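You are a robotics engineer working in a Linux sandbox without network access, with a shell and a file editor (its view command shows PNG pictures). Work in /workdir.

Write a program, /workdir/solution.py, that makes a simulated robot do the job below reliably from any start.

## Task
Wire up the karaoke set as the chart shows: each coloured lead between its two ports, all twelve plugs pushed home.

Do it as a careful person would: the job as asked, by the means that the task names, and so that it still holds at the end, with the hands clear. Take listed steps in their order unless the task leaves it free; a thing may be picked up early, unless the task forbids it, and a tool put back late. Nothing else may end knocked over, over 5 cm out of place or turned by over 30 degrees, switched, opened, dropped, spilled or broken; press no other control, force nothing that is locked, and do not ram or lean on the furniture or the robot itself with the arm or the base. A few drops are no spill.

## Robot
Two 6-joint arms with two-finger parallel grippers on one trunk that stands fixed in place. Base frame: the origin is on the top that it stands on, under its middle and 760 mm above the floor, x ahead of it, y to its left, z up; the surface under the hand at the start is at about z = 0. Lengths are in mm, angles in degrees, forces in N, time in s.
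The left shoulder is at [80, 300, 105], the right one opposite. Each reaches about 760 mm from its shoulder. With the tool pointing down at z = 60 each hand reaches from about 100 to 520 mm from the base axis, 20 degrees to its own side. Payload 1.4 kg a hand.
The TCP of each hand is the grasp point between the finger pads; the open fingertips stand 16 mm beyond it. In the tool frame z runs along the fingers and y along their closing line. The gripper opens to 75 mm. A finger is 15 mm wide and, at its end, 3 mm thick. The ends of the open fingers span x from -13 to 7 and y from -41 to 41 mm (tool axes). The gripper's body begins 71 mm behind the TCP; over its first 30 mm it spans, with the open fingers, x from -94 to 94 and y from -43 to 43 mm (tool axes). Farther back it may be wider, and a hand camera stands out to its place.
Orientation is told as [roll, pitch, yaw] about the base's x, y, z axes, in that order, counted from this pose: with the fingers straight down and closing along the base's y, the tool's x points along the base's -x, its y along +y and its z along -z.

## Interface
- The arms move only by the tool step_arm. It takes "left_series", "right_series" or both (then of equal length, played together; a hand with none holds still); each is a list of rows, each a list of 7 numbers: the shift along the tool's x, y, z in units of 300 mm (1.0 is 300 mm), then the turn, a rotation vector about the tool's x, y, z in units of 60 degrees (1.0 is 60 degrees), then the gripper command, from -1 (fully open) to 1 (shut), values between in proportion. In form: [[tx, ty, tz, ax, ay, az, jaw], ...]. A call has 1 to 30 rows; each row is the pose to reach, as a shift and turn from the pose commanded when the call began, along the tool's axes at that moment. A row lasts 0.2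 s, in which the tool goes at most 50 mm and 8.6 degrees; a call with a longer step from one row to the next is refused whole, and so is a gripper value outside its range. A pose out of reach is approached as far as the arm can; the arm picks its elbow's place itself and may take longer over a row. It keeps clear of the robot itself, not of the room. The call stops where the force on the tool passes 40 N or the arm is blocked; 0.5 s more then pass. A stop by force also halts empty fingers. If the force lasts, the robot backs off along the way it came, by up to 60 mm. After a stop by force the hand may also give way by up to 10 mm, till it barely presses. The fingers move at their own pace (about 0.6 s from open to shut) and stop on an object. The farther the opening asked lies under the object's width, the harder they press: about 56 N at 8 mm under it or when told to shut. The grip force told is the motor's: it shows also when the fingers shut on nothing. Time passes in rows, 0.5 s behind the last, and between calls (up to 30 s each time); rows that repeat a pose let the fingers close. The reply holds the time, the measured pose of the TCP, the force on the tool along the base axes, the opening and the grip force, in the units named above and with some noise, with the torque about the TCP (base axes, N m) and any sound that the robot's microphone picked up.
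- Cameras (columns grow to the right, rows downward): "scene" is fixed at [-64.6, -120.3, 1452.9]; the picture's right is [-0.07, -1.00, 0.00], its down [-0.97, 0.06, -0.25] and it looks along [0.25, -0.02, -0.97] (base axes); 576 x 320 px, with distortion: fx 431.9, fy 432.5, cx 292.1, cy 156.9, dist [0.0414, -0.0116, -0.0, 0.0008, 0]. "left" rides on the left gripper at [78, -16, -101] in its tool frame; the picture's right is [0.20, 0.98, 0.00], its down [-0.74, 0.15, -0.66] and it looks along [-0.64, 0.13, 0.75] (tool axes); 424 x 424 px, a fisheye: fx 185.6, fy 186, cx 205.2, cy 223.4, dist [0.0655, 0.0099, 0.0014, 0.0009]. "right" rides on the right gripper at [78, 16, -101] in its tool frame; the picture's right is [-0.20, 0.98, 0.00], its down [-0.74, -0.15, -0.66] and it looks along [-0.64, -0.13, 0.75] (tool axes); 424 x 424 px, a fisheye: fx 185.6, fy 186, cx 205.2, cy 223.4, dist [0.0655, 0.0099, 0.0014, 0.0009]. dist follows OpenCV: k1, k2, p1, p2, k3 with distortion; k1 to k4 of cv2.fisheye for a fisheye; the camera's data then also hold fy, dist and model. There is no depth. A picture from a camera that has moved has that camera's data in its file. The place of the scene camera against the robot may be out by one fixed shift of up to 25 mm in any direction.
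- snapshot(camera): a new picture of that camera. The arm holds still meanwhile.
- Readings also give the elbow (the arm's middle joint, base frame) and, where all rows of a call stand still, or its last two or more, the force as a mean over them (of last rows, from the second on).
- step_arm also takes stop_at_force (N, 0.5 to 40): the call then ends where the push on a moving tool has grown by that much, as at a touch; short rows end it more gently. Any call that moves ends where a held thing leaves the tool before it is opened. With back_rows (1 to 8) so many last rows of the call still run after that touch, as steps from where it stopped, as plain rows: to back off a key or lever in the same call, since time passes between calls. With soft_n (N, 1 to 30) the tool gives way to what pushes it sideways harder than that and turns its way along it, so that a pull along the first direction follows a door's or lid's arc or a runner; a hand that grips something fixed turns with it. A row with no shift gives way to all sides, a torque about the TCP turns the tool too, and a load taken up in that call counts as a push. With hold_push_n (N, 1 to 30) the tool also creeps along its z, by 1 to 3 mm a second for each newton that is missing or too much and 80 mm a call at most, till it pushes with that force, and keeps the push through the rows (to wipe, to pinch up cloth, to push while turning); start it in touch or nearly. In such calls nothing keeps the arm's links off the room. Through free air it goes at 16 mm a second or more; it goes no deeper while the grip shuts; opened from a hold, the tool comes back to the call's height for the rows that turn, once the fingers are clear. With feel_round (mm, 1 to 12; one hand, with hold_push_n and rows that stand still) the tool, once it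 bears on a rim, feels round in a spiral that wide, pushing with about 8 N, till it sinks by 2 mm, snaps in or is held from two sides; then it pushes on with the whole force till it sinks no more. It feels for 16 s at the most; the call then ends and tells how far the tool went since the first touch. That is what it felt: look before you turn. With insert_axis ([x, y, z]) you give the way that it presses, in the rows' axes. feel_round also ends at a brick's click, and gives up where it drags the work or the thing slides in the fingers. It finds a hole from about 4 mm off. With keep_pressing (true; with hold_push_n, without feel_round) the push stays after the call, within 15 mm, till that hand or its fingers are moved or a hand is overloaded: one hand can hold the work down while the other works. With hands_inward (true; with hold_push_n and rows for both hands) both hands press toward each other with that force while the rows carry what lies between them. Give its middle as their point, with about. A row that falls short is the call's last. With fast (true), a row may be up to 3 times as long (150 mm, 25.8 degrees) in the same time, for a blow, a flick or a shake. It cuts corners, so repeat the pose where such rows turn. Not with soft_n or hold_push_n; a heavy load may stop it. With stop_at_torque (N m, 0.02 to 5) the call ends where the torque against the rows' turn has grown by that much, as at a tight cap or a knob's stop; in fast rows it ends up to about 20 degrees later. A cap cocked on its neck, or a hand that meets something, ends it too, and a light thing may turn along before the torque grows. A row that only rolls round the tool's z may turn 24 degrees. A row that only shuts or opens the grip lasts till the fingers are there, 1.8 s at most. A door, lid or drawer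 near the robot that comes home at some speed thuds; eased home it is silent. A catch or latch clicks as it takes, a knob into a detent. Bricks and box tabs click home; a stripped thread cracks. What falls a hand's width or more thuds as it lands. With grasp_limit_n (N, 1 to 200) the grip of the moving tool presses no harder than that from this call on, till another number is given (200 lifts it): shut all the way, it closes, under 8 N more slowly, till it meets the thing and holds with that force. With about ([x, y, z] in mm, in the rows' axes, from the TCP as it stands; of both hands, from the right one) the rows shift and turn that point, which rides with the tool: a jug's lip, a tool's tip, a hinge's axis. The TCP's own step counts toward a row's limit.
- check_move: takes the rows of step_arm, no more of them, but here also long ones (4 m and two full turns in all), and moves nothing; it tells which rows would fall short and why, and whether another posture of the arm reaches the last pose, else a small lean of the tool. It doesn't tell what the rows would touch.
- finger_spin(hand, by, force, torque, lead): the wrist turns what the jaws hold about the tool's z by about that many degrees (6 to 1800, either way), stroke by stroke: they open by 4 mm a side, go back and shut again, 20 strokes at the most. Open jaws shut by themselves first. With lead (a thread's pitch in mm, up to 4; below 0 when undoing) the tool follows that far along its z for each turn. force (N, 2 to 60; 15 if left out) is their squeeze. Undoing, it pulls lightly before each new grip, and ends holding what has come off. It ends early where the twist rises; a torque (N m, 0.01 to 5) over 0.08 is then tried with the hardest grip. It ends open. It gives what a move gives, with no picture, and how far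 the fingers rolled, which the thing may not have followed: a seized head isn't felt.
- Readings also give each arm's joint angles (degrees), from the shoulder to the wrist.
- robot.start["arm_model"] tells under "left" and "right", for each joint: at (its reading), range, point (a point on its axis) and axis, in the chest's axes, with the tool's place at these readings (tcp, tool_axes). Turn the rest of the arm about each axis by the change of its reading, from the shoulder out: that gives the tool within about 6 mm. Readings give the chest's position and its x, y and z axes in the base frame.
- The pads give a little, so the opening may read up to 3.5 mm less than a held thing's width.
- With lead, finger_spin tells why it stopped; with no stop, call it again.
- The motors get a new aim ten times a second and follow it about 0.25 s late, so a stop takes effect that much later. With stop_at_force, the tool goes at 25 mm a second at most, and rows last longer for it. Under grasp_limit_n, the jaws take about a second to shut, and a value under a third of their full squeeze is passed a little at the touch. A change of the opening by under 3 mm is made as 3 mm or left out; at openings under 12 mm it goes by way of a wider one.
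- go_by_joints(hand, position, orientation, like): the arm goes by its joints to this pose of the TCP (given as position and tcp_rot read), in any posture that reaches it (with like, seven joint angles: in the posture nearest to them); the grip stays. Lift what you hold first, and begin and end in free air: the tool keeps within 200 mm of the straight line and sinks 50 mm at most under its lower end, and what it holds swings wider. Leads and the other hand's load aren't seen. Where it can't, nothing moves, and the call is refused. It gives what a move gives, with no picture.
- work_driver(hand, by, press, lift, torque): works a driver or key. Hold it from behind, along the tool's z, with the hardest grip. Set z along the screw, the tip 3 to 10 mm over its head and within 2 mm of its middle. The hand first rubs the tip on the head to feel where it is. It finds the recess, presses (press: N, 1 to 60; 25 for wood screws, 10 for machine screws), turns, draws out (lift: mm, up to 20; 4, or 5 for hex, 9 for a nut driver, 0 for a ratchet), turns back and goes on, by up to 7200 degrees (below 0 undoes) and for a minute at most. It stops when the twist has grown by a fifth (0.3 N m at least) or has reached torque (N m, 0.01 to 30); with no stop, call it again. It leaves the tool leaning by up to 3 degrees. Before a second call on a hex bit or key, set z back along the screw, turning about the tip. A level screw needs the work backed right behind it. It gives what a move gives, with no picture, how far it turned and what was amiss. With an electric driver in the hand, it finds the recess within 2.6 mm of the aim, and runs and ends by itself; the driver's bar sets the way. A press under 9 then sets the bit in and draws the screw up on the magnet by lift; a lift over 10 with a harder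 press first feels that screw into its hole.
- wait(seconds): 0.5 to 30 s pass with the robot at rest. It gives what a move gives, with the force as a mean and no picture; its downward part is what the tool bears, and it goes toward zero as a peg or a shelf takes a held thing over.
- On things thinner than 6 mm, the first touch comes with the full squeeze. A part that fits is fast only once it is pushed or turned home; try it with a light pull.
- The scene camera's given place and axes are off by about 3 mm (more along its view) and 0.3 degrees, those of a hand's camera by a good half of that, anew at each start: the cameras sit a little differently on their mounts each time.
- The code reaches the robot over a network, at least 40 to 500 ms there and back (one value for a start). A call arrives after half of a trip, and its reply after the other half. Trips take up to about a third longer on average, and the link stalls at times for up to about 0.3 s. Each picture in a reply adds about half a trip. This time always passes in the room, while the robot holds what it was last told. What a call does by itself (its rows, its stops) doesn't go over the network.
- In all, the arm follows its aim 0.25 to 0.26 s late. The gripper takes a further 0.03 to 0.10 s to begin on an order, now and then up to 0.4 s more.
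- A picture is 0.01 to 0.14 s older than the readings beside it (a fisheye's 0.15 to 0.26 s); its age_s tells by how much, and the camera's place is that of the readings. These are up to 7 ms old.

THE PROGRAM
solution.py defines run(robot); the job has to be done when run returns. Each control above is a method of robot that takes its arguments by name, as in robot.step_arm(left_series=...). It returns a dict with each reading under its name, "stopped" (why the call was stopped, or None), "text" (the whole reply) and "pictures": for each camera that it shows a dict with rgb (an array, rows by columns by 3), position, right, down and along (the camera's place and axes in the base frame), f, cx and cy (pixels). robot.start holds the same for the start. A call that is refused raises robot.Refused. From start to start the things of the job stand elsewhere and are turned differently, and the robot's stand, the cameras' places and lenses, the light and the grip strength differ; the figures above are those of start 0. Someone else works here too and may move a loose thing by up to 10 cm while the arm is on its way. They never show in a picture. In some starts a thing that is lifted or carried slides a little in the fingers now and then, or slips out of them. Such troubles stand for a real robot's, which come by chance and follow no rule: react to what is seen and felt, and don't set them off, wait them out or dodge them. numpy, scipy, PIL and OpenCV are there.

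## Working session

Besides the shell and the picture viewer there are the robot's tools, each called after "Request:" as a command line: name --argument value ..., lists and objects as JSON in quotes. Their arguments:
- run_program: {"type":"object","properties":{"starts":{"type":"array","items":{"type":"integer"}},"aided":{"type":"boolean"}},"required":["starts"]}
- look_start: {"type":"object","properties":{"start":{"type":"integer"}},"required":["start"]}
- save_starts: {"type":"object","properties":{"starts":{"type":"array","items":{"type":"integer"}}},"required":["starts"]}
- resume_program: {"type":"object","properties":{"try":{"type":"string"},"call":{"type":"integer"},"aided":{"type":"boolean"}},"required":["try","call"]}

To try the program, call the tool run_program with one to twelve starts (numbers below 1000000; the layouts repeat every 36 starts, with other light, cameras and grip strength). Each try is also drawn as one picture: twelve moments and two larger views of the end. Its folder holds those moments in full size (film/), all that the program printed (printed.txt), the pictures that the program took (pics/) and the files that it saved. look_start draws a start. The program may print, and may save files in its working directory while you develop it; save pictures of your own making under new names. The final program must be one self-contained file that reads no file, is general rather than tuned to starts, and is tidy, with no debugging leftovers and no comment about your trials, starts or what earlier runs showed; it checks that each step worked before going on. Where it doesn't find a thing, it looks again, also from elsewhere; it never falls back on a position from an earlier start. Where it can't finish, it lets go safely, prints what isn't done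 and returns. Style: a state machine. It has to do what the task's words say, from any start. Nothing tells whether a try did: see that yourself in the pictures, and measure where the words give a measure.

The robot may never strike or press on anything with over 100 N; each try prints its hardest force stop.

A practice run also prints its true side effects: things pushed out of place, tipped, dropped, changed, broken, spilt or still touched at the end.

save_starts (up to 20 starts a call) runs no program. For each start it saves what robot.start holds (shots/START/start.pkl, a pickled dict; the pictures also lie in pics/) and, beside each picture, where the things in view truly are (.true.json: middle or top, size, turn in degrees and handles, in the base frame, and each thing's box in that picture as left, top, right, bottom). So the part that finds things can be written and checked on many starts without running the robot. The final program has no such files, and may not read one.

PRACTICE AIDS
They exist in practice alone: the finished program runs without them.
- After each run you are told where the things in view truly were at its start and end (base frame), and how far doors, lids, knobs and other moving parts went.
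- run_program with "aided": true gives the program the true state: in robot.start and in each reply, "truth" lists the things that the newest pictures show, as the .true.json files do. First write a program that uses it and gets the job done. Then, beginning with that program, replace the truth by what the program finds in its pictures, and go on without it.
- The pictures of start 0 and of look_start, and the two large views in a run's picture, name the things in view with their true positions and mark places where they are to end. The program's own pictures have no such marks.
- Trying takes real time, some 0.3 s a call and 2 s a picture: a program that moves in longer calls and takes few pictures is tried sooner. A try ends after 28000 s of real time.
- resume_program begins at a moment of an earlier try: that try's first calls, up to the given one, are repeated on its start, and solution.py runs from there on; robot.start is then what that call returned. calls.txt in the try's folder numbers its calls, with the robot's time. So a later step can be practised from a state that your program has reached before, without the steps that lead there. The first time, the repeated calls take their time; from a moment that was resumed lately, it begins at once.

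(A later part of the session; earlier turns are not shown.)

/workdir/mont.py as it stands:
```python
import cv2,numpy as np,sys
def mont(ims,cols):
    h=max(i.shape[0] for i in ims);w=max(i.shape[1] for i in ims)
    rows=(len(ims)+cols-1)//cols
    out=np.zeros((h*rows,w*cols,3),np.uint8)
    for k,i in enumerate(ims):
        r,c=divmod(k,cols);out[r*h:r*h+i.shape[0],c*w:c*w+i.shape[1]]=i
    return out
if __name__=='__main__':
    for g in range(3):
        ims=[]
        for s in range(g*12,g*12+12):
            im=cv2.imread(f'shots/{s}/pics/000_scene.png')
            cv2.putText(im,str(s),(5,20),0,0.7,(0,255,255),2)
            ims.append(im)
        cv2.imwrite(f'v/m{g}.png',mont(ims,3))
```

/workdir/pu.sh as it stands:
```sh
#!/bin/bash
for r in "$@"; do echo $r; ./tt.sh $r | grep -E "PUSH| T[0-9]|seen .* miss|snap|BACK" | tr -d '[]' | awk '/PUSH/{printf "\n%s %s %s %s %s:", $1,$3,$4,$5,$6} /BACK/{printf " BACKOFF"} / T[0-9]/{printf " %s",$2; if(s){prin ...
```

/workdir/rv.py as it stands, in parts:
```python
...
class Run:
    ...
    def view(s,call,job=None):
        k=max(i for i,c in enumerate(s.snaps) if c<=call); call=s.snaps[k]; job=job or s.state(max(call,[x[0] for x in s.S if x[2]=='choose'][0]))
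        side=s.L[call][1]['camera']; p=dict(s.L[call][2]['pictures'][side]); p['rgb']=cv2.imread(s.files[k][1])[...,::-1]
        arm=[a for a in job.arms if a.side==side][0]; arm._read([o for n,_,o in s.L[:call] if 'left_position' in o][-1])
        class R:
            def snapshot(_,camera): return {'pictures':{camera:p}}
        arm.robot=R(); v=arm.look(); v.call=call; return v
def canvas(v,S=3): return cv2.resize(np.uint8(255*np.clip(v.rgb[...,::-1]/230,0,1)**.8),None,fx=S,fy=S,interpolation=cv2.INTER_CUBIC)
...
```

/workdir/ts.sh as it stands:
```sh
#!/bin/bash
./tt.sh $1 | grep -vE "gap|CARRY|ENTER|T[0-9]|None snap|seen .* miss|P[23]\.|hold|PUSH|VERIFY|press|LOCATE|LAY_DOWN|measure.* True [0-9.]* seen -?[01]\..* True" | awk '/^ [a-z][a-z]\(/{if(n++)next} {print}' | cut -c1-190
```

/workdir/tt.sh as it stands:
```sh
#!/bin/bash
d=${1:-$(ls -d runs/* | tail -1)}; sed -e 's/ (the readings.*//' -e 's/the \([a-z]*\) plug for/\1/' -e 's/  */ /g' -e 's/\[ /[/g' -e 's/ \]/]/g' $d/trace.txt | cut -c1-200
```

Request:
run_program --starts '[94,62,66,52]'

```text
start 94: the program ran to its end; ended at 1592 s after 826 calls; force stops 0; side effects: none; picture: runs/041_start94/film.png
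truly, at the start (base frame, mm): blue lead middle [192.0, 110.0, 3.0]; blue plug middle [298.0, -108.0, 8.0], turned -88.0 degrees; blue plug middle [291.0, 332.0, 8.0], turned -89.0 degrees; yellow lead middle [168.0, 99.0, 4.0]; yellow plug middle [275.0, -63.0, 8.0], turned -81.0 degrees; yellow plug middle [240.0, 282.0, 8.0], turned -85.0 degrees; green lead middle [240.0, 115.0, 3.0]; green plug middle [292.0, -29.0, 8.0], turned -99.0 degrees; green plug middle [333.0, 238.0, 8.0], turned -99.0 degrees; purple lead middle [193.0, -399.0, 5.0]; purple plug middle [280.0, -263.0, 6.0], turned -86.0 degrees; purple plug middle [237.0, -527.0, 6.0], turned -84.0 degrees; red lead middle [193.0, -385.0, 2.0]; red plug middle [294.0, -221.0, 6.0], turned -98.0 degrees; red plug middle [246.0, -573.0, 6.0], turned -98.0 degrees; orange lead middle [147.0, -408.0, 3.0]
truly, at the end (base frame, mm): blue lead middle [243.0, 104.0, 9.0]; blue plug middle [352.0, -50.0, 30.0], turned -90.0 degrees; blue plug middle [431.0, 233.0, 30.0], turned -90.0 degrees; yellow lead middle [256.0, 38.0, 12.0]; yellow plug middle [352.0, -90.0, 30.0], turned -90.0 degrees; yellow plug middle [408.0, 111.0, 30.0], turned -88.0 degrees; green lead middle [280.0, -33.0, 18.0]; green plug middle [352.0, -130.0, 30.0], turned -90.0 degrees; green plug middle [409.0, 52.0, 30.0], turned -89.0 degrees; purple lead middle [358.0, -256.0, 28.0]; purple plug middle [344.0, -170.0, 30.0], turned -90.0 degrees; purple plug middle [527.0, -293.0, 30.0], turned -79.0 degrees; red lead middle [335.0, -316.0, 12.0]; red plug middle [344.0, -210.0, 30.0], turned -90.0 degrees; red plug middle [537.0, -351.0, 30.0], turned -80.0 degrees; orange lead middle [261.0, -408.0, 10.0]
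While at 'enter': the blue plug for LEFT IN and its port are not both in sight

start 62: the program ran to its end; ended at 1498 s after 857 calls; force stops 0; side effects: none; picture: runs/041_start62/film.png
truly, at the start (base frame, mm): blue lead middle [176.0, 98.0, 3.0]; blue plug middle [300.0, -111.0, 8.0], turned -85.0 degrees; blue plug middle [258.0, 327.0, 8.0], turned -85.0 degrees; yellow lead middle [157.0, 118.0, 4.0]; yellow plug middle [246.0, -62.0, 8.0], turned -97.0 degrees; yellow plug middle [260.0, 290.0, 7.0], turned -91.0 degrees; green lead middle [191.0, 117.0, 3.0]; green plug middle [256.0, -22.0, 8.0], turned -93.0 degrees; green plug middle [272.0, 247.0, 8.0], turned -94.0 degrees; purple lead middle [197.0, -386.0, 4.0]; purple plug middle [290.0, -277.0, 6.0], turned -107.0 degrees; purple plug middle [246.0, -523.0, 7.0], turned -95.0 degrees; red lead middle [202.0, -403.0, 2.0]; red plug middle [282.0, -225.0, 6.0], turned -90.0 degrees; red plug middle [282.0, -580.0, 6.0], turned -90.0 degrees; orange lead middle [191.0, -395.0, 3.0]
truly, at the end (base frame, mm): blue lead middle [246.0, 110.0, 9.0]; blue plug middle [351.0, -49.0, 30.0], turned -90.0 degrees; blue plug middle [433.0, 242.0, 30.0], turned -94.0 degrees; yellow lead middle [265.0, 26.0, 13.0]; yellow plug middle [351.0, -89.0, 30.0], turned -90.0 degrees; yellow plug middle [432.0, 105.0, 30.0], turned -90.0 degrees; green lead middle [293.0, -30.0, 16.0]; green plug middle [351.0, -129.0, 30.0], turned -90.0 degrees; green plug middle [432.0, 45.0, 30.0], turned -90.0 degrees; purple lead middle [341.0, -270.0, 21.0]; purple plug middle [342.0, -169.0, 30.0], turned -90.0 degrees; purple plug middle [496.0, -313.0, 30.0], turned -70.0 degrees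; red lead middle [330.0, -337.0, 12.0]; red plug middle [342.0, -209.0, 30.0], turned -90.0 degrees; red plug middle [516.0, -370.0, 30.0], turned -71.0 degrees; orange lead middle [347.0, -374.0, 14.0]
While at 'lay_down': the left arm was stopped: stopped in row 6 (left hand): the arm was blocked; the commanded pose is now the measured one
While laying a plug down: the left arm was stopped: stopped in row 6 (left hand): the arm was blocked; the commanded pose is now the measured one

start 66: the program ran to its end; ended at 2107 s after 1157 calls; force stops 0; side effects: none; picture: runs/041_start66/film.png
truly, at the start (base frame, mm): blue lead middle [153.0, 86.0, 3.0]; blue plug middle [276.0, -124.0, 8.0], turned -85.0 degrees; blue plug middle [235.0, 314.0, 8.0], turned -85.0 degrees; yellow lead middle [202.0, 103.0, 3.0]; yellow plug middle [290.0, -75.0, 8.0], turned -90.0 degrees; yellow plug middle [290.0, 280.0, 8.0], turned -90.0 degrees; green lead middle [210.0, 109.0, 3.0]; green plug middle [288.0, -24.0, 8.0], turned -88.0 degrees; green plug middle [280.0, 246.0, 8.0], turned -88.0 degrees; purple lead middle [216.0, -405.0, 2.0]; purple plug middle [282.0, -270.0, 6.0], turned -90.0 degrees; purple plug middle [282.0, -540.0, 6.0], turned -90.0 degrees; red lead middle [158.0, -391.0, 3.0]; red plug middle [253.0, -225.0, 6.0], turned -97.0 degrees; red plug middle [232.0, -573.0, 6.0], turned -95.0 degrees; orange lead middle [165.0, -378.0, 3.0]
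truly, at the end (base frame, mm): blue lead middle [247.0, 95.0, 11.0]; blue plug middle [352.0, -50.0, 30.0], turned -90.0 degrees; blue plug middle [431.0, 236.0, 30.0], turned -91.0 degrees; yellow lead middle [222.0, 12.0, 11.0]; yellow plug middle [352.0, -90.0, 30.0], turned -90.0 degrees; yellow plug middle [346.0, 104.0, 30.0], turned -90.0 degrees; green lead middle [245.0, -45.0, 18.0]; green plug middle [352.0, -130.0, 30.0], turned -90.0 degrees; green plug middle [346.0, 44.0, 30.0], turned -91.0 degrees; purple lead middle [374.0, -259.0, 29.0]; purple plug middle [344.0, -170.0, 30.0], turned -90.0 degrees; purple plug middle [544.0, -292.0, 29.0], turned -70.0 degrees; red lead middle [356.0, -313.0, 14.0]; red plug middle [344.0, -210.0, 30.0], turned -90.0 degrees; red plug middle [568.0, -347.0, 30.0], turned -71.0 degrees; orange lead middle [263.0, -428.0, 10.0]
While at 'regrip': the purple plug for MUSIC L and its port are not both in sight
Not done: the purple plug for MUSIC L is not pushed home.

start 52: the program ran to its end; ended at 1515 s after 860 calls; force stops 0; side effects: none; picture: runs/041_start52/film.png
truly, at the start (base frame, mm): blue lead middle [193.0, 415.0, 3.0]; blue plug middle [299.0, 194.0, 8.0], turned -90.0 degrees; blue plug middle [298.0, 634.0, 8.0], turned -90.0 degrees; yellow lead middle [161.0, 415.0, 4.0]; yellow plug middle [249.0, 231.0, 8.0], turned -95.0 degrees; yellow plug middle [245.0, 585.0, 8.0], turned -96.0 degrees; green lead middle [224.0, 398.0, 3.0]; green plug middle [302.0, 265.0, 8.0], turned -88.0 degrees; green plug middle [294.0, 535.0, 8.0], turned -88.0 degrees; purple lead middle [194.0, 40.0, 3.0]; purple plug middle [286.0, 158.0, 6.0], turned -102.0 degrees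; purple plug middle [230.0, -105.0, 7.0], turned -102.0 degrees; red lead middle [191.0, -94.0, 2.0]; red plug middle [295.0, 71.0, 6.0], turned -98.0 degrees; red plug middle [248.0, -281.0, 6.0], turned -98.0 degrees; orange lead middle [128.0, -139.0, 3.0]
truly, at the end (base frame, mm): blue lead middle [242.0, 399.0, 9.0]; blue plug middle [352.0, 250.0, 30.0], turned -90.0 degrees; blue plug middle [432.0, 535.0, 30.0], turned -90.0 degrees; yellow lead middle [232.0, 327.0, 14.0]; yellow plug middle [352.0, 210.0, 30.0], turned -90.0 degrees; yellow plug middle [364.0, 405.0, 30.0], turned -87.0 degrees; green lead middle [259.0, 269.0, 16.0]; green plug middle [352.0, 170.0, 30.0], turned -90.0 degrees; green plug middle [366.0, 345.0, 30.0], turned -88.0 degrees; purple lead middle [297.0, 28.0, 16.0]; purple plug middle [344.0, 130.0, 30.0], turned -91.0 degrees; purple plug middle [427.0, -48.0, 30.0], turned -85.0 degrees; red lead middle [271.0, -32.0, 11.0]; red plug middle [344.0, 90.0, 30.0], turned -90.0 degrees; red plug middle [431.0, -108.0, 30.0], turned -86.0 degrees; orange lead middle [250.0, -99.0, 10.0]
```

```bash
cd /workdir; ./ts.sh runs/041_start66; ./pu.sh runs/041_start66
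```

```text
 0 SURVEY None None
 34 LEFT(439,233,-0.2) MICS(355,73,-1.2) MIXER(360,-151,0.1) MUSIC(534,-299,4.0) RIGHT(444,-533,-1.5) 
 bl(227,313,4) ye(283,281,5) gr(271,245,2) gr(281,-26,1) ye(284,-77,-1) bl(269,-126,5) or(274,-182,-13) re(253,-227,-7) pu(283,-269,1) pu(284,-541,0) re(234,-573,-5) or(219,-618,-15)
 34 MAKE_ROOM purple MUSIC L right
 54 LEFT(439,233,-0.2) MICS(355,73,-1.2) MIXER(360,-151,0.1) MUSIC(550,-311,12.4) RIGHT(444,-533,-1.5) 
 54 MAKE_ROOM purple MUSIC L right
 58 note MUSIC True [549.8 -311.2 27. 12.4] [551. -308.7 27.1 0.6 -0.2 13.5]
 74 LEFT(439,233,-0.2) MICS(355,73,-1.2) MIXER(360,-151,0.1) MUSIC(567,-321,20.9) RIGHT(444,-533,-1.5) 
 74 MAKE_ROOM purple MUSIC L right
 78 note MUSIC True [567.4 -321.1 26.9 20.9] [569. -317.8 27.1 0.7 -0.2 22.2]
 78 LEFT(439,233,-0.2) MICS(355,73,-1.2) MIXER(360,-151,0.1) MUSIC(569,-318,22.2) RIGHT(444,-533,-1.5) 
 82 PICK yellow MIXER MIC 1 right tilt 46 0 15 8.0 [281.9 -75.2 7.2 -0.1 1.1] spot None
 126 PICK blue MIXER OUT L right tilt 46 0 15 8.0 [268. -125.6 6.8 -1.5 5.1] spot None
 177 PICK red MIXER MUSIC R right tilt 20 0 15 0 [253.4 -226.4 4.9 -2.6 -7.3] spot [295. -214.4]
 195 PICK red MIXER MUSIC R right tilt 46 0 15 8.0 [292.3 -213.3 5.4 -1.3 -1.3] spot None
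 237 PICK green MIXER MIC 2 right tilt 46 0 15 8.0 [279. -24.9 7. -1.6 2.3] spot None
 248 note MIXER True [360.9 -151. 29.7 0.] [358.6 -146.6 30.4 0.3 0.9 0.5]
 288 PICK purple MIXER MUSIC L right tilt 20 0 15 0 [282.3 -271.1 5.7 -1.1 0.7] spot [310. -307.1]
 306 PICK orange MIXER OUT R right tilt 46 0 15 8.0 [273.9 -180.5 7.3 -0.8 -13.8] spot None
 354 PICK purple MIXER MUSIC L right tilt 46 0 15 8.0 [304.8 -307.8 5.8 -0.8 -5.9] spot None
 383 BACK_OFF purple MIXER MUSIC L right
 419 PICK green MICS B left tilt 46 0 15 8.0 [266.5 168.4 7.7 0.5 39.8] spot None
 472 PICK yellow MICS A left tilt 20 0 15 0 [267.1 215.8 5.3 -4.5 -8.2] spot [295. 179.8]
 490 PICK yellow MICS A left tilt 46 0 15 8.0 [294.7 180.3 6.2 -1.5 -19.4] spot None
 501 note MICS True [355.1 76.1 30.3 -2.8] [350.5 78.1 32.9 0.2 1.2 -1.2]
 713 PICK blue LEFT IN left tilt -15 0 15 0 [222.2 300.5 7.2 0.1 -8.8] spot [310. 336.5]
 731 PICK blue LEFT IN left tilt 46 0 15 8.0 [309.5 334.6 7.1 -0.4 -4.1] spot None
 742 note LEFT True [439.5 233.4 30. -0.2] [433.4 236.7 32. 0.3 1.2 1.7]
 781 PICK red MUSIC R right tilt 20 0 15 0 [231.6 -571.3 5.2 -1.1 -18.4] spot [310. -547.3]
 800 PICK purple MUSIC L right tilt 46 15 15 8.0 [279.6 -472.1 5.5 -1.2 -36.4] spot None
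 831 BACK_OFF purple MUSIC L right
 860 measure L True 4.3 seen 4.3 sharp 0.16 False [573.3 -313.8 20.5]
 860 REGRIP purple MUSIC L right
 869 TROUBLE purple MUSIC L and its port are not both in sight
 869 RECOVER purple MUSIC L right
 876 measure L True 3.5 seen 3.5 sharp 0.18 False [573.1 -313.7 20.5]
 876 REGRIP purple MUSIC L right
 899 measure L True 4.7 seen 4.7 sharp 0.16 False [573.2 -313.8 20.6]
 899 REGRIP purple MUSIC L right
 922 measure L True 4.4 seen 4.4 sharp 0.17 False [573.3 -313.7 20.6]
 922 REGRIP purple MUSIC L right
 945 measure L True 4.8 seen 4.8 sharp 0.18 False [573.3 -313.7 20.6]
 945 REGRIP purple MUSIC L right
 969 measure L True 4.9 seen 4.9 sharp 0.18 False [573.4 -313.8 20.5]
 969 REGRIP purple MUSIC L right
 992 measure L True 3.8 seen 3.8 sharp 0.16 False [573.3 -313.5 20.4]
 992 REGRIP purple MUSIC L right
1015 measure L True 4.6 seen 4.6 sharp 0.16 False [573.2 -313.3 20.4]
1015 REGRIP purple MUSIC L right
1038 measure L True 3.5 seen 3.5 sharp 0.17 False [573.3 -313.2 20.3]
1042 PICK red MUSIC R right tilt 46 0 15 8.0 [307. -545.3 5.5 -1.1 2.5] spot None
1084 PICK orange RIGHT IN right tilt 46 0 15 8.0 [217.2 -629.3 7.4 -0.2 14.3] spot None
1154 FINISH red MUSIC R right
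1157 LEFT(438,235,-1.5) MICS(354,71,-0.4) MIXER(361,-151,0.1) MUSIC(573,-315,19.4) RIGHT(443,-530,-1.2) 
 
1157 real time 3446
runs/041_start66

105 yellow MIXER MIC 1: T6.0=15.1(362) T6.0=20.4(362) T6.0=24.1(362) T6.0=27.6(362) SNAP T6.0=31 T6.0
149 blue MIXER OUT L: T6.0=19.1(361) T6.0=25.3(361) SNAP T6.0=31.6 T6.0
218 red MIXER MUSIC R: T6.0=8.2(363) T6.0=10.0(363) T6.0=11.7(364) SNAP T6.0=13.2 T6.0
262 green MIXER MIC 2: T6.0=15.9(361) T6.0=22.6(361) T6.0=26.9(361) SNAP T6.0=31.7 T6.0
331 orange MIXER OUT R: T6.0=12.8(362) T6.0=19.5(362) T6.0=23.3(362) T6.0=27.0(362) T6.0=31.1(362) SNAP T6.0=33.6 T6.0
377 purple MIXER MUSIC L: T6.0=-1.0(363) T6.0=-1.0(363) T6.0=-1.2(363) BACKOFF T0.0=-11.1(362)=-11.2(362)
395 purple MIXER MUSIC L: T6.0=7.3(363) T6.0=8.5(363) T6.0=10.6(363) SNAP T6.0=12.5 T6.0
442 green MICS B left: T6.0=20.2(349) T6.0=24.5(351) T6.0=28.0(352) T6.0=31.5(353) SNAP T6.0=35.9 T6.0
513 yellow MICS A left: T6.0=15.2(352) T6.0=19.5(353) T6.0=22.3(354) T6.0=24.1(354) T6.0=25.5(355) T5.0=26.9(355) T5.0=28.7(355) SNAP T5.0=30.3 T5.0
754 blue LEFT IN left: T6.0=16.2(442) T6.0=21.7(441) T6.0=26.6(441) SNAP T6.0=30.1 T6.0
825 purple MUSIC L right: T6.0=-2.5(573) T6.0=-1.9(574) T6.0=-1.4(576) BACKOFF T0.0=-9.0(575)=-8.8(575)
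843 purple MUSIC L right: T5.0=5.5(576) T5.0=7.0(576) T5.0=7.2(576) T5.0=7.3(576) T5.0=7.2(576)
884 purple MUSIC L right: T5.0=10.6(576) T5.0=10.5(576) T5.0=10.5(576) T5.0=10.4(576)
907 purple MUSIC L right: T5.0=9.5(576) T5.0=9.3(576) T5.0=9.3(576) T5.0=9.4(576)
930 purple MUSIC L right: T5.0=9.7(576) T5.0=9.6(576) T5.0=9.6(576) T5.0=9.6(576)
954 purple MUSIC L right: T5.0=9.7(576) T5.0=9.3(576) T5.0=9.4(576) T5.0=9.0(576)
977 purple MUSIC L right: T5.0=9.4(576) T5.0=9.1(576) T5.0=9.1(576) T5.0=9.1(576)
1000 purple MUSIC L right: T5.0=10.3(576) T5.0=10.5(576) T5.0=10.4(576) T5.0=10.1(576)
1023 purple MUSIC L right: T5.0=10.1(575) T5.0=10.2(575) T5.0=9.9(575) T5.0=9.9(575)
1065 red MUSIC R right: T5.0=8.3(576) T5.0=9.3(576) T5.0=10.8(576) SNAP T5.0=12.4 T5.0
1109 orange RIGHT IN right: T6.0=18.3(446) T6.0=21.8(446) T6.0=25.0(446) T6.0=27.6(446) SNAP T6.0=30.4 T6.0
```

```bash
cd /workdir && for s in 94 62 52; do ./ts.sh runs/041_start$s; done
```

```text
 0 SURVEY None None
 34 LEFT(439,235,-0.7) MICS(414,81,1.4) MIXER(358,-149,-0.0) MUSIC(514,-283,-10.5) RIGHT(470,-526,0.0) 
 bl(282,334,3) ye(232,284,5) gr(326,241,-6) gr(284,-27,-9) ye(267,-64,9) bl(289,-107,1) or(227,-183,3) re(294,-218,-7) pu(280,-261,5) pu(236,-526,5) re(247,-572,-8) or(258,-622,4)
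 34 MAKE_ROOM red MUSIC R right
 54 LEFT(439,235,-0.7) MICS(414,81,1.4) MIXER(358,-149,-0.0) MUSIC(521,-301,-3.4) RIGHT(470,-526,0.0) 
 54 MAKE_ROOM red MUSIC R right
 58 LEFT(439,235,-0.7) MICS(414,81,1.4) MIXER(358,-149,-0.0) MUSIC(523,-298,-3.7) RIGHT(470,-526,0.0) 
 58 MAKE_ROOM purple MUSIC L right
 78 LEFT(439,235,-0.7) MICS(414,81,1.4) MIXER(358,-149,-0.0) MUSIC(533,-313,3.9) RIGHT(470,-526,0.0) 
 78 MAKE_ROOM purple MUSIC L right
 98 LEFT(439,235,-0.7) MICS(414,81,1.4) MIXER(358,-149,-0.0) MUSIC(546,-322,10.8) RIGHT(470,-526,0.0) 
 98 MAKE_ROOM purple MUSIC L right
 102 LEFT(439,235,-0.7) MICS(414,81,1.4) MIXER(358,-149,-0.0) MUSIC(545,-319,11.0) RIGHT(470,-526,0.0) 
 106 PICK red MIXER MUSIC R right tilt 46 0 15 8.0 [292.4 -220.4 5.4 -1. -7.7] spot None
 154 PICK purple MIXER MUSIC L right tilt 33 0 15 0 [279.4 -262.6 5.4 -1.5 -1.3] spot [325. -298.6]
 172 PICK orange MIXER OUT R right tilt 46 0 15 8.0 [226.3 -181.3 7.1 -0.4 3.2] spot None
 220 PICK purple MIXER MUSIC L right tilt 46 0 15 8.0 [322.7 -300. 5.4 -1.2 -12.2] spot None
 260 measure MUSIC L True 0.0 seen -2.0 sharp 0.27 True [358.8 -149.9 -0.3]
 270 PICK green MIXER MIC 2 right tilt 20 0 15 0 [282.1 -26.4 7.2 -0.7 -8.3] spot [310. 33.6]
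 294 PICK yellow MIXER MIC 1 right tilt 20 0 15 0 [266.2 -63.8 7.3 -1.1 7.7] spot [310. -3.8]
 312 PICK blue MIXER OUT L right tilt 46 0 15 8.0 [289.3 -107.6 7.2 -0.2 1.2] spot None
 356 PICK yellow MIXER MIC 1 right tilt 46 0 15 8.0 [304.9 -5. 6.7 -1.9 15.6] spot None
 404 PICK green MIXER MIC 2 right tilt 46 0 15 8.0 [308.2 31.7 6.8 -1.1 4.9] spot None
 415 note MIXER True [359. -149.6 29.4 -0.4] [356.3 -145.5 28.2 0.6 0.6 0.2]
 446 note MIXER True [359.5 -149.3 30.2 -0.3] [359.3 -149.7 30. 0.1 -0.5 -0.3]
 453 PICK purple MUSIC L right tilt 46 25 10 8.0 [249. -469.1 5.8 -0.4 -44.1] spot None
 493 PICK red MUSIC R right tilt 46 0 15 8.0 [244.5 -571. 6. -0.2 -17.8] spot None
 544 PICK yellow MICS A left tilt 20 0 15 0 [230.1 279.2 6.6 -1. 21.4] spot [340. 171.2]
 562 PICK green MICS B left tilt 46 0 15 8.0 [294.1 135.8 6.8 -1. 7.6] spot None
 573 note MICS True [414.3 81.1 30. 1.4] [410.2 78.9 29.5 0.9 2.9 5.]
 606 PICK yellow MICS A left tilt 46 0 15 8.0 [340.4 196. 5.5 -3.7 -32.1] spot None
 617 note MICS True [415.9 82.2 29.1 1.1] [411.1 82.9 31.8 -0.4 0.8 2.4]
 654 PICK orange RIGHT IN right tilt 46 0 15 8.0 [256.1 -623.5 7.9 0.5 10.6] spot None
 694 note RIGHT True [472.4 -529.3 31.4 4.4] [470.4 -528.7 31.8 -0.5 -0.7 2.6]
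 707 PICK blue LEFT IN left tilt 20 0 15 0 [281.8 334.4 6.9 -1.6 -4.4] spot [370. 274.4]
 725 PICK blue LEFT IN left tilt 46 0 15 8.0 [364.6 274.9 6.6 -1.8 -23.5] spot None
 736 note LEFT True [439.3 235. 30. -0.7] [447.7 230.2 27.6 -0. 2.6 0.3]
 742 TROUBLE blue LEFT IN and its port are not both in sight
 742 RECOVER blue LEFT IN left
 752 PICK blue LEFT IN left tilt 46 0 15 8.0 [378.2 278.8 6.5 -2.1 -25.] spot None
 763 note LEFT False [457.1 230.7 23.1 -0.4] [457.1 230.7 23.1 0.8 3.3 -0.4]
 766 note LEFT True [457.1 230.7 23.1 -0.4] [440.9 233.7 29.7 -0.2 -0.8 -0.5]
 793 note LEFT True [444.4 234.4 27.9 -0.3] [439.6 233.4 28.7 -0.3 -0.4 -0.1]
 823 FINISH orange RIGHT IN right
 826 LEFT(440,233,-0.1) MICS(416,80,1.3) MIXER(358,-149,-0.0) MUSIC(547,-320,10.9) RIGHT(470,-530,2.5) 
 
 826 real time 2649
 0 SURVEY None None
 34 LEFT(437,234,0.1) MICS(438,74,0.2) MIXER(359,-151,0.5) MUSIC(506,-327,10.8) RIGHT(452,-528,0.8) 
 bl(246,327,6) ye(249,290,1) gr(262,249,-1) gr(248,-24,-2) ye(238,-63,-7) bl(292,-113,5) or(295,-193,-5) re(284,-225,2) pu(292,-277,-16) pu(250,-526,-5) re(287,-583,1) or(284,-634,-11)
 34 MAKE_ROOM purple MUSIC L right
 54 LEFT(437,234,0.1) MICS(438,74,0.2) MIXER(359,-151,0.5) MUSIC(520,-338,20.1) RIGHT(452,-528,0.8) 
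 54 MAKE_ROOM purple MUSIC L right
 58 LEFT(437,234,0.1) MICS(438,74,0.2) MIXER(359,-151,0.5) MUSIC(523,-336,20.3) RIGHT(452,-528,0.8) 
 69 PICK purple MIXER MUSIC L right tilt 20 0 0 0 [290.4 -278.5 5.3 -1.7 -16.2] spot [325. -326.5]
 125 PICK red MIXER MUSIC R right tilt 33 0 0 0 [282.9 -226.9 4.4 -3.5 -0.1] spot [325. -298.9]
 143 PICK orange MIXER OUT R right tilt 46 0 15 8.0 [293.7 -193.6 7.3 -0.8 -8.3] spot None
 191 PICK red MIXER MUSIC R right tilt 46 0 15 8.0 [324.1 -296.6 4.9 -2.8 -34.4] spot None
 233 PICK purple MIXER MUSIC L right tilt 46 0 15 8.0 [315.3 -327.1 5.4 -1.1 -25.] spot None
 269 measure MUSIC L True 0.0 seen -2.4 sharp 0.25 True [358.6 -150.5 -0.3]
 279 PICK green MIXER MIC 2 right tilt 20 0 15 0 [247.3 -22.8 6.1 -2. -3.5] spot [280. 25.2]
 303 PICK yellow MIXER MIC 1 right tilt 20 0 15 0 [237. -62.8 7.7 -0.3 -6.1] spot [280. -14.8]
 322 PICK blue MIXER OUT L right tilt 46 0 15 8.0 [291.5 -113.6 7.7 0.6 5.9] spot None
 366 PICK yellow MIXER MIC 1 right tilt 46 0 15 8.0 [276.9 -16.9 6.9 -1. 6.9] spot None
 377 note MIXER True [357.8 -150.1 29.9 -0.2] [354.4 -146.2 29.6 0.6 1. 0.5]
 408 PICK green MIXER MIC 2 right tilt 46 0 15 8.0 [279.6 22. 6.2 -3. 15.1] spot None
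 450 note MIXER True [357.7 -150.4 30.6 -0.3] [358.5 -150.6 29.5 0. -0. -0.1]
 450 measure MUSIC L True 0.0 seen -3.4 sharp 0.24 True [358.5 -150.6 -0.1]
 458 PICK purple MUSIC L right tilt 42 10 15 8.0 [249.5 -471.6 5.2 -1.7 -42.1] spot None
 504 PICK green MICS B left tilt 46 0 15 8.0 [260.7 159.9 6.7 -1.7 30.6] spot None
 550 PICK red MUSIC R right tilt 46 -5 15 8.0 [284.5 -580. 5.9 -0.2 -16.2] spot None
 599 PICK yellow MICS A left tilt 20 5 15 0 [245.5 235.7 7. -1.2 1.] spot [355. 163.7]
 617 PICK yellow MICS A left tilt 46 0 15 8.0 [351.5 166.3 6.3 -2.8 -31.4] spot None
 628 note MICS True [438.2 75.3 29.7 0.4] [432.7 78.3 30.3 0.5 0.5 2.1]
 668 PICK orange RIGHT IN right tilt 46 0 15 8.0 [320.7 -530.3 7.7 0.3 -104.2] spot None
 712 note RIGHT True [454.6 -532.1 30.1 5.3] [452.8 -531.5 30.5 -0.2 -0.6 3.8]
 752 PICK blue LEFT IN left tilt 0 0 15 0 [245.9 325.7 7. -0.6 -1.4] spot [310. 289.7]
 763 ! stopped in row 6 (left hand): the arm was blocked; the commanded pose is now the measured one None []
 763 TROUBLE the left arm was stopped: stopped in row 6 (left hand): the arm was blocked; the commanded pose is now the measured one
 763 RECOVER blue LEFT IN left
 766 ! stopped in row 6 (left hand): the arm was blocked; the commanded pose is now the measured one None []
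 766 TROUBLE the left arm was stopped: stopped in row 6 (left hand): the arm was blocked; the commanded pose is now the measured one
 769 SEARCH blue LEFT IN left
 772 LEFT(437,234,0.1) MICS(440,75,1.1) MIXER(359,-151,-0.1) MUSIC(524,-335,19.9) RIGHT(453,-532,3.8) 
 776 PICK blue LEFT IN left tilt 46 0 15 8.0 [310.3 287.4 6.5 -1.9 -20.1] spot None
 787 note LEFT True [436.9 233.7 30. 0.1] [433.4 236.9 31. 1.2 0.3 -1.8]
 824 note LEFT True [438. 240.1 29.8 -5.2] [436.6 240.7 30.2 -0.1 -1.1 -3.7]
 842 measure MUSIC L True 0.0 seen -3.0 sharp 0.24 True [357.9 -149.5 0.1]
 854 FINISH orange RIGHT IN right
 857 LEFT(437,241,-3.7) MICS(439,73,0.7) MIXER(358,-151,0.0) MUSIC(522,-337,20.3) RIGHT(452,-533,3.6) 
 
 857 real time 2619
 0 SURVEY None None
 34 LEFT(436,534,-0.1) MICS(371,374,2.7) MIXER(359,149,0.4) MUSIC(445,-77,4.6) RIGHT(458,-228,-7.4) 
 bl(288,633,-1) ye(235,584,-5) gr(283,533,2) gr(293,262,1) ye(240,232,-6) bl(290,194,1) pu(286,158,-12) re(296,70,-7) pu(230,-107,-13) re(248,-283,-9) or(278,-330,12)
 34 SEARCH None None
 70 LEFT(436,534,-0.1) MICS(371,374,2.7) MIXER(359,149,0.4) MUSIC(445,-77,4.6) RIGHT(458,-228,-7.4) 
 70 SEARCH None left
 73 LEFT(436,534,-0.1) MICS(371,374,2.7) MIXER(359,149,0.4) MUSIC(445,-77,4.6) RIGHT(458,-228,-7.4) 
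 77 PICK red MIXER MUSIC R left tilt 46 0 15 8.0 [294.9 70.1 5.8 -0.4 -7.] spot None
 126 PICK orange MIXER OUT R left tilt 20 0 15 0 [162.4 95.4 8.1 -0.1 14.] spot [265. 119.4]
 144 PICK orange MIXER OUT R left tilt 46 0 15 8.0 [263.6 122.1 7.6 -0. 2.] spot None
 186 PICK purple MIXER MUSIC L left tilt 46 0 15 8.0 [285.2 157.6 6.3 0.6 -11.7] spot None
 220 note MIXER True [359.5 147. 30. 0.9] [359.5 148.9 30.1 0. 0.4 0.5]
 247 PICK green MIXER MIC 2 left tilt 20 0 15 0 [293. 264.5 7.2 -0.7 2.8] spot [295. 372.5]
 318 PICK yellow MIXER MIC 1 left tilt 20 0 15 0 [239.4 230.2 7.2 -1.1 -6.2] spot [295. 410.2]
 337 PICK blue MIXER OUT L left tilt 46 0 15 8.0 [288.8 192.6 7.7 0.5 -0.2] spot None
 385 PICK green MIXER MIC 2 left tilt 46 0 15 8.0 [291.3 370.9 6.7 -2.2 23.7] spot None
 427 note MIXER True [360.1 146.9 29.7 1.] [359.7 149.2 30.2 0.1 0.7 0.6]
 431 PICK yellow MIXER MIC 1 left tilt 46 0 15 8.0 [298.8 397.6 6.3 -2. 53.5] spot None
 486 PICK green MICS B left tilt 20 0 15 0 [256.8 446.3 6.8 -1.5 19.] spot [295. 410.3]
 504 PICK green MICS B left tilt 46 0 15 8.0 [291.7 412.6 7.6 0.3 -12.8] spot None
 515 note MICS True [371.4 373.8 30. 2.7] [367.9 376.5 30. -0.5 2.2 4.9]
 552 PICK purple MUSIC L right tilt 46 0 15 8.0 [228.1 -106.7 5.7 -0.3 -3.6] spot None
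 592 PICK yellow MICS A left tilt 46 0 15 8.0 [236.3 585. 7.3 -1.1 32.8] spot None
 647 PICK red MUSIC R right tilt 20 0 15 0 [248.3 -278.8 4.4 -2.2 -21.1] spot [385. -158.8]
 665 PICK red MUSIC R right tilt 46 0 15 8.0 [381.9 -164.9 4.6 -3.2 37.3] spot None
 715 PICK orange RIGHT IN right tilt 20 0 15 0 [277.8 -330.1 6.5 -2.3 13.2] spot [370. -270.1]
 733 PICK orange RIGHT IN right tilt 46 0 15 8.0 [366.9 -272.1 7.2 -1.5 23.6] spot None
 777 note RIGHT True [458.8 -233.1 29.5 -3.8] [457.8 -233.1 27.7 0.2 -0.2 -5.7]
 783 PICK blue LEFT IN left tilt 46 0 15 8.0 [286.1 633.2 7.1 -1. -0.2] spot None
 794 note LEFT True [436.5 534.3 30. -0.1] [430.6 540.1 29.9 0.7 1.3 1.9]
 827 note LEFT True [441.4 535.6 25.6 -0.8] [437.4 534.1 29. 0.1 -1.5 -0.5]
 831 measure MIC 1 True 0.0 seen 2.1 sharp 0.11 True [358.8 148. 0.2]
 857 FINISH orange RIGHT IN right
 860 LEFT(437,534,-0.5) MICS(372,375,2.3) MIXER(359,147,0.3) MUSIC(445,-76,5.3) RIGHT(457,-231,-5.4) 
 
 860 real time 2609
```

View /workdir/runs/041_start66/film.png

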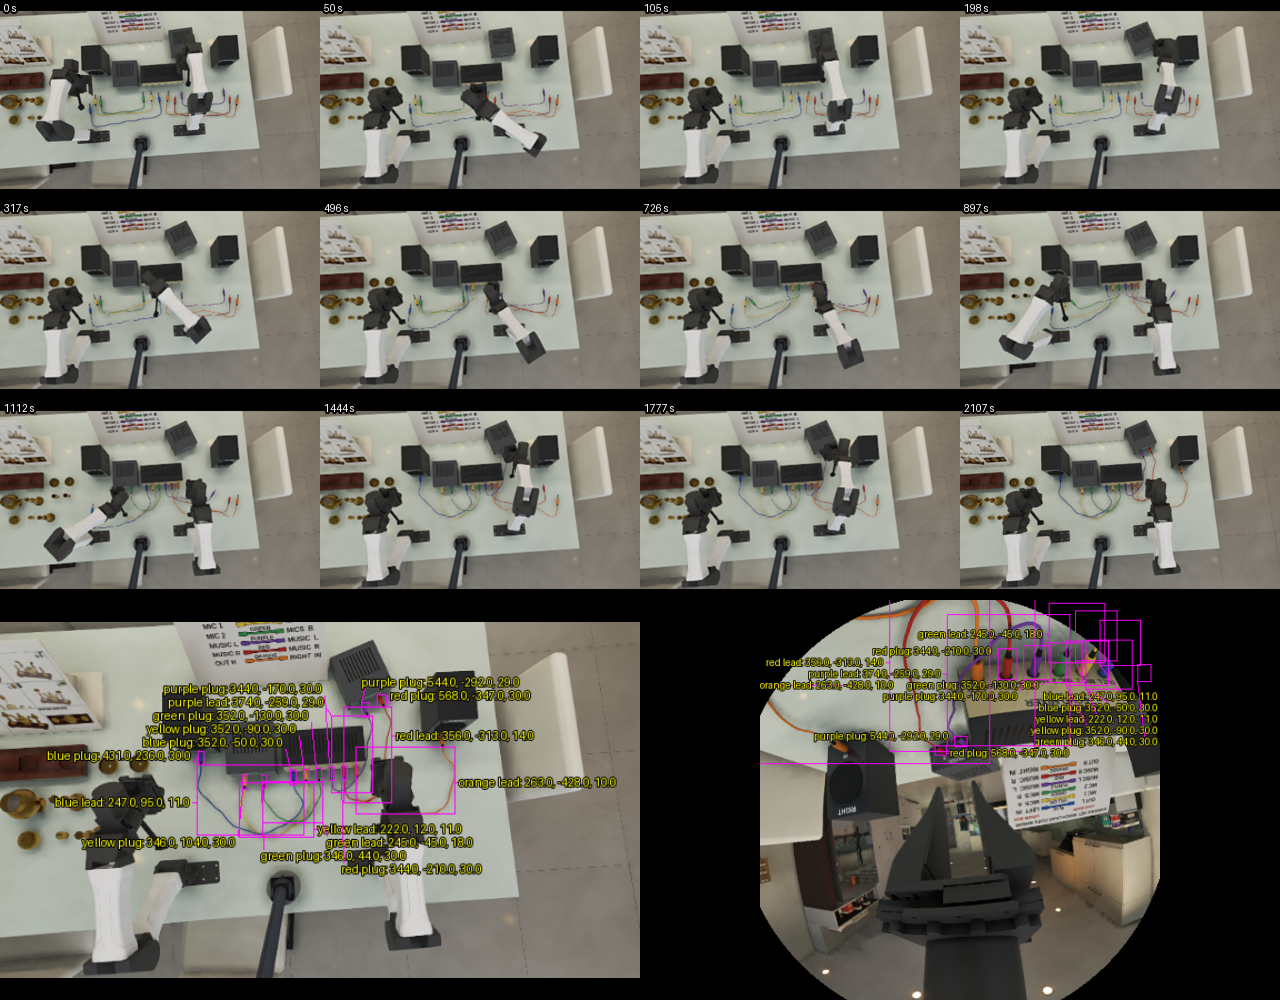

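```bash
cd /workdir && ./tt.sh runs/041_start66 | awk '$1>=800 && $1<=900' | grep -v "^ bl(" ; cat > t37.py <<'E'
from rv import *
import sys
R=Run(sys.argv[1]); ims=[]
for c in map(int,sys.argv[2:]):
    v=R.view(c); im=canvas(v,1.5)[::-1,::-1].copy(); cv2.putText(im,str(v.call),(4,16),0,.55,(0,255,255),1); ims.append(im)
cv2.imwrite('v/a.png',mont(ims,2))
E
python t37.py 041_start66 860 890 1041 1153
```

```text
 800 PICK purple MUSIC L right tilt 46 15 15 8.0 [279.6 -472.1 5.5 -1.2 -36.4] spot None
 807 hold [14.4 2.1 -8.4 -2.3 0.] 10.6 f [-0. 1. 2.]
 808 CARRY purple MUSIC L right
 814 gap 14.1 side 6.6 up -22.4 box [570.8 -319. 27.4 21.4] held [2.8 -9.3 -2.6 -0.] f [-1. -0. 2.]
 814 ENTER purple MUSIC L right
 816 gap 6.3 side -0.4 up 2.3 box [571.7 -320.6 26.2 22.1] held [2.9 -9.1 -2.7 -0.] f [3. -1. -1.]
 818 gap 4.7 side -0.1 up -2.0 box [571.6 -320.3 26.2 22.3] held [2.9 -9.1 -2.5 -0.] f [1. 0. 0.]
 820 gap 3.3 side -0.1 up 1.9 box [571.6 -320.1 26.4 22.4] held [2.7 -9. -2.6 -0.] f [-2. -1. -2.]
 822 gap 3.4 side -1.8 up 5.9 box [571.7 -319.6 26.4 22.7] held [2.8 -8.8 -2.6 -0.] f [-1. -0. -1.]
 823 P2.0 > 2.5 side -1.6 up 4.9 f [-3. -1. -0.]
 824 gap 2.8 side -1.3 up 5.3 box [571.9 -319. 26.7 23.1] held [3. -8.9 -2.8 -0.] f [-3. -1. -0.]
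 825 P3.5 > 2.5 side -1.3 up 4.6 f [-4. -2. -1.]
 825 PUSH purple MUSIC L right
 826 T6.0 > 0.8 side -2.1 up 3.9 f [-8. -1. -1.]
 827 seen -2.5 miss 4.5 [573.1 -317.7 23.] True
 828 T6.0 > 0.1 side -2.1 up 3.7 f [-9. -1. -1.]
 829 seen -1.9 miss 4.3 [574.4 -316.6 22.8] True
 830 T6.0 > -0.4 side -2.2 up 3.5 f [-9. -1. 0.]
 831 seen -1.4 miss 4.2 [575.7 -315.5 22.4] True
 831 BACK_OFF purple MUSIC L right
 832 T0.0 > 10.4 side -1.7 up -1.9 f [-2. 2. -0.]
 833 seen -9.0 miss 4.7 [575. -318.2 21.9] True
 834 seen -8.8 miss 4.9 [574.8 -318.4 21.9] True
 834 gap 8.8 side -4.0 up -2.9 box [574.8 -318.4 26.4 21.9] held [3.1 -9. -2.7 -0.] f [-2. 2. -0.]
 834 ENTER purple MUSIC L right
 836 gap 3.6 side 2.6 up -3.2 box [575.5 -317. 26.3 21.5] held [3.3 -8.4 -3. -0.] f [0. -0. -1.]
 838 gap 3.0 side -0.3 up -1.1 box [575.6 -316.7 26.2 21.2] held [2.6 -9.2 -2.6 -0.] f [0. -0. -0.]
 840 gap -0.2 side -1.2 up -1.3 box [575.6 -315.8 26.6 21.] held [2.8 -9.3 -2.6 -0.] f [-2. 0. 1.]
 841 P2.0 > -1.4 side -1.6 up -1.2 f [-3. -1. 0.]
 842 gap -1.1 side -1.4 up -1.4 box [575.7 -315.3 26.6 21.] held [3.1 -9.1 -2.7 0.] f [-3. -1. 0.]
 843 P3.5 > -1.8 side -1.6 up -1.5 f [-4. -2. 2.]
 843 PUSH purple MUSIC L right
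 844 T5.0 > -5.9 side -1.4 up -1.9 f [-6. -0. -1.]
 845 seen 5.5 miss 1.9 [576.1 -315.1 21.] True
 846 T5.0 > -7.0 side -1.9 up -1.5 f [-8. -0. 0.]
 847 seen 7.0 miss 2.1 [575.9 -314.6 20.9] True
 848 T5.0 > -7.3 side -1.2 up -1.5 f [-8. -1. -1.]
 849 seen 7.2 miss 2.1 [576.1 -315. 20.9] True
 850 T5.0 > -7.4 side -1.7 up -1.3 f [-8. -1. 2.]
 851 seen 7.3 miss 2.0 [576.1 -314.8 20.9] True
 852 T5.0 > -7.3 side -1.5 up -1.4 f [-8. -1. 0.]
 853 seen 7.2 miss 2.0 [576.2 -314.7 20.9] True
 856 VERIFY purple MUSIC L right
 860 measure L True 4.3 seen 4.3 sharp 0.16 False [573.3 -313.8 20.5]
 860 REGRIP purple MUSIC L right
 867 hold [16.7 3.1 -9.9 -1.6 0.] 10.6 f [-0. -1. -0.]
 869 TROUBLE purple MUSIC L and its port are not both in sight
 869 RECOVER purple MUSIC L right
 872 VERIFY purple MUSIC L right
 876 measure L True 3.5 seen 3.5 sharp 0.18 False [573.1 -313.7 20.5]
 876 REGRIP purple MUSIC L right
 883 hold [17.9 3.1 -11.1 -1.8 0.] 10.6 f [0. 0. 0.]
 884 gap -10.3 side -0.6 up -0.9 box [575.1 -316.2 27. 20.7] held [2.9 -11.1 -1.5 0.] f [0. 0. 0.]
 884 PUSH purple MUSIC L right
 885 T5.0 > -11.6 side -1.9 up -1.8 f [-8. -1. -0.]
 886 seen 10.6 miss 1.7 [575.8 -315. 20.8] True
 887 T5.0 > -10.7 side -1.1 up -1.3 f [-7. 0. -0.]
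 888 seen 10.5 miss 1.6 [575.9 -314.9 20.9] True
 889 T5.0 > -10.6 side -1.5 up -0.9 f [-7. -1. 0.]
 890 seen 10.5 miss 1.7 [575.9 -314.7 21.] True
 891 T5.0 > -10.4 side -1.1 up -1.2 f [-8. -0. -0.]
 892 seen 10.4 miss 2.0 [576.1 -315. 20.9] True
 895 VERIFY purple MUSIC L right
 899 measure L True 4.7 seen 4.7 sharp 0.16 False [573.2 -313.8 20.6]
 899 REGRIP purple MUSIC L right
```

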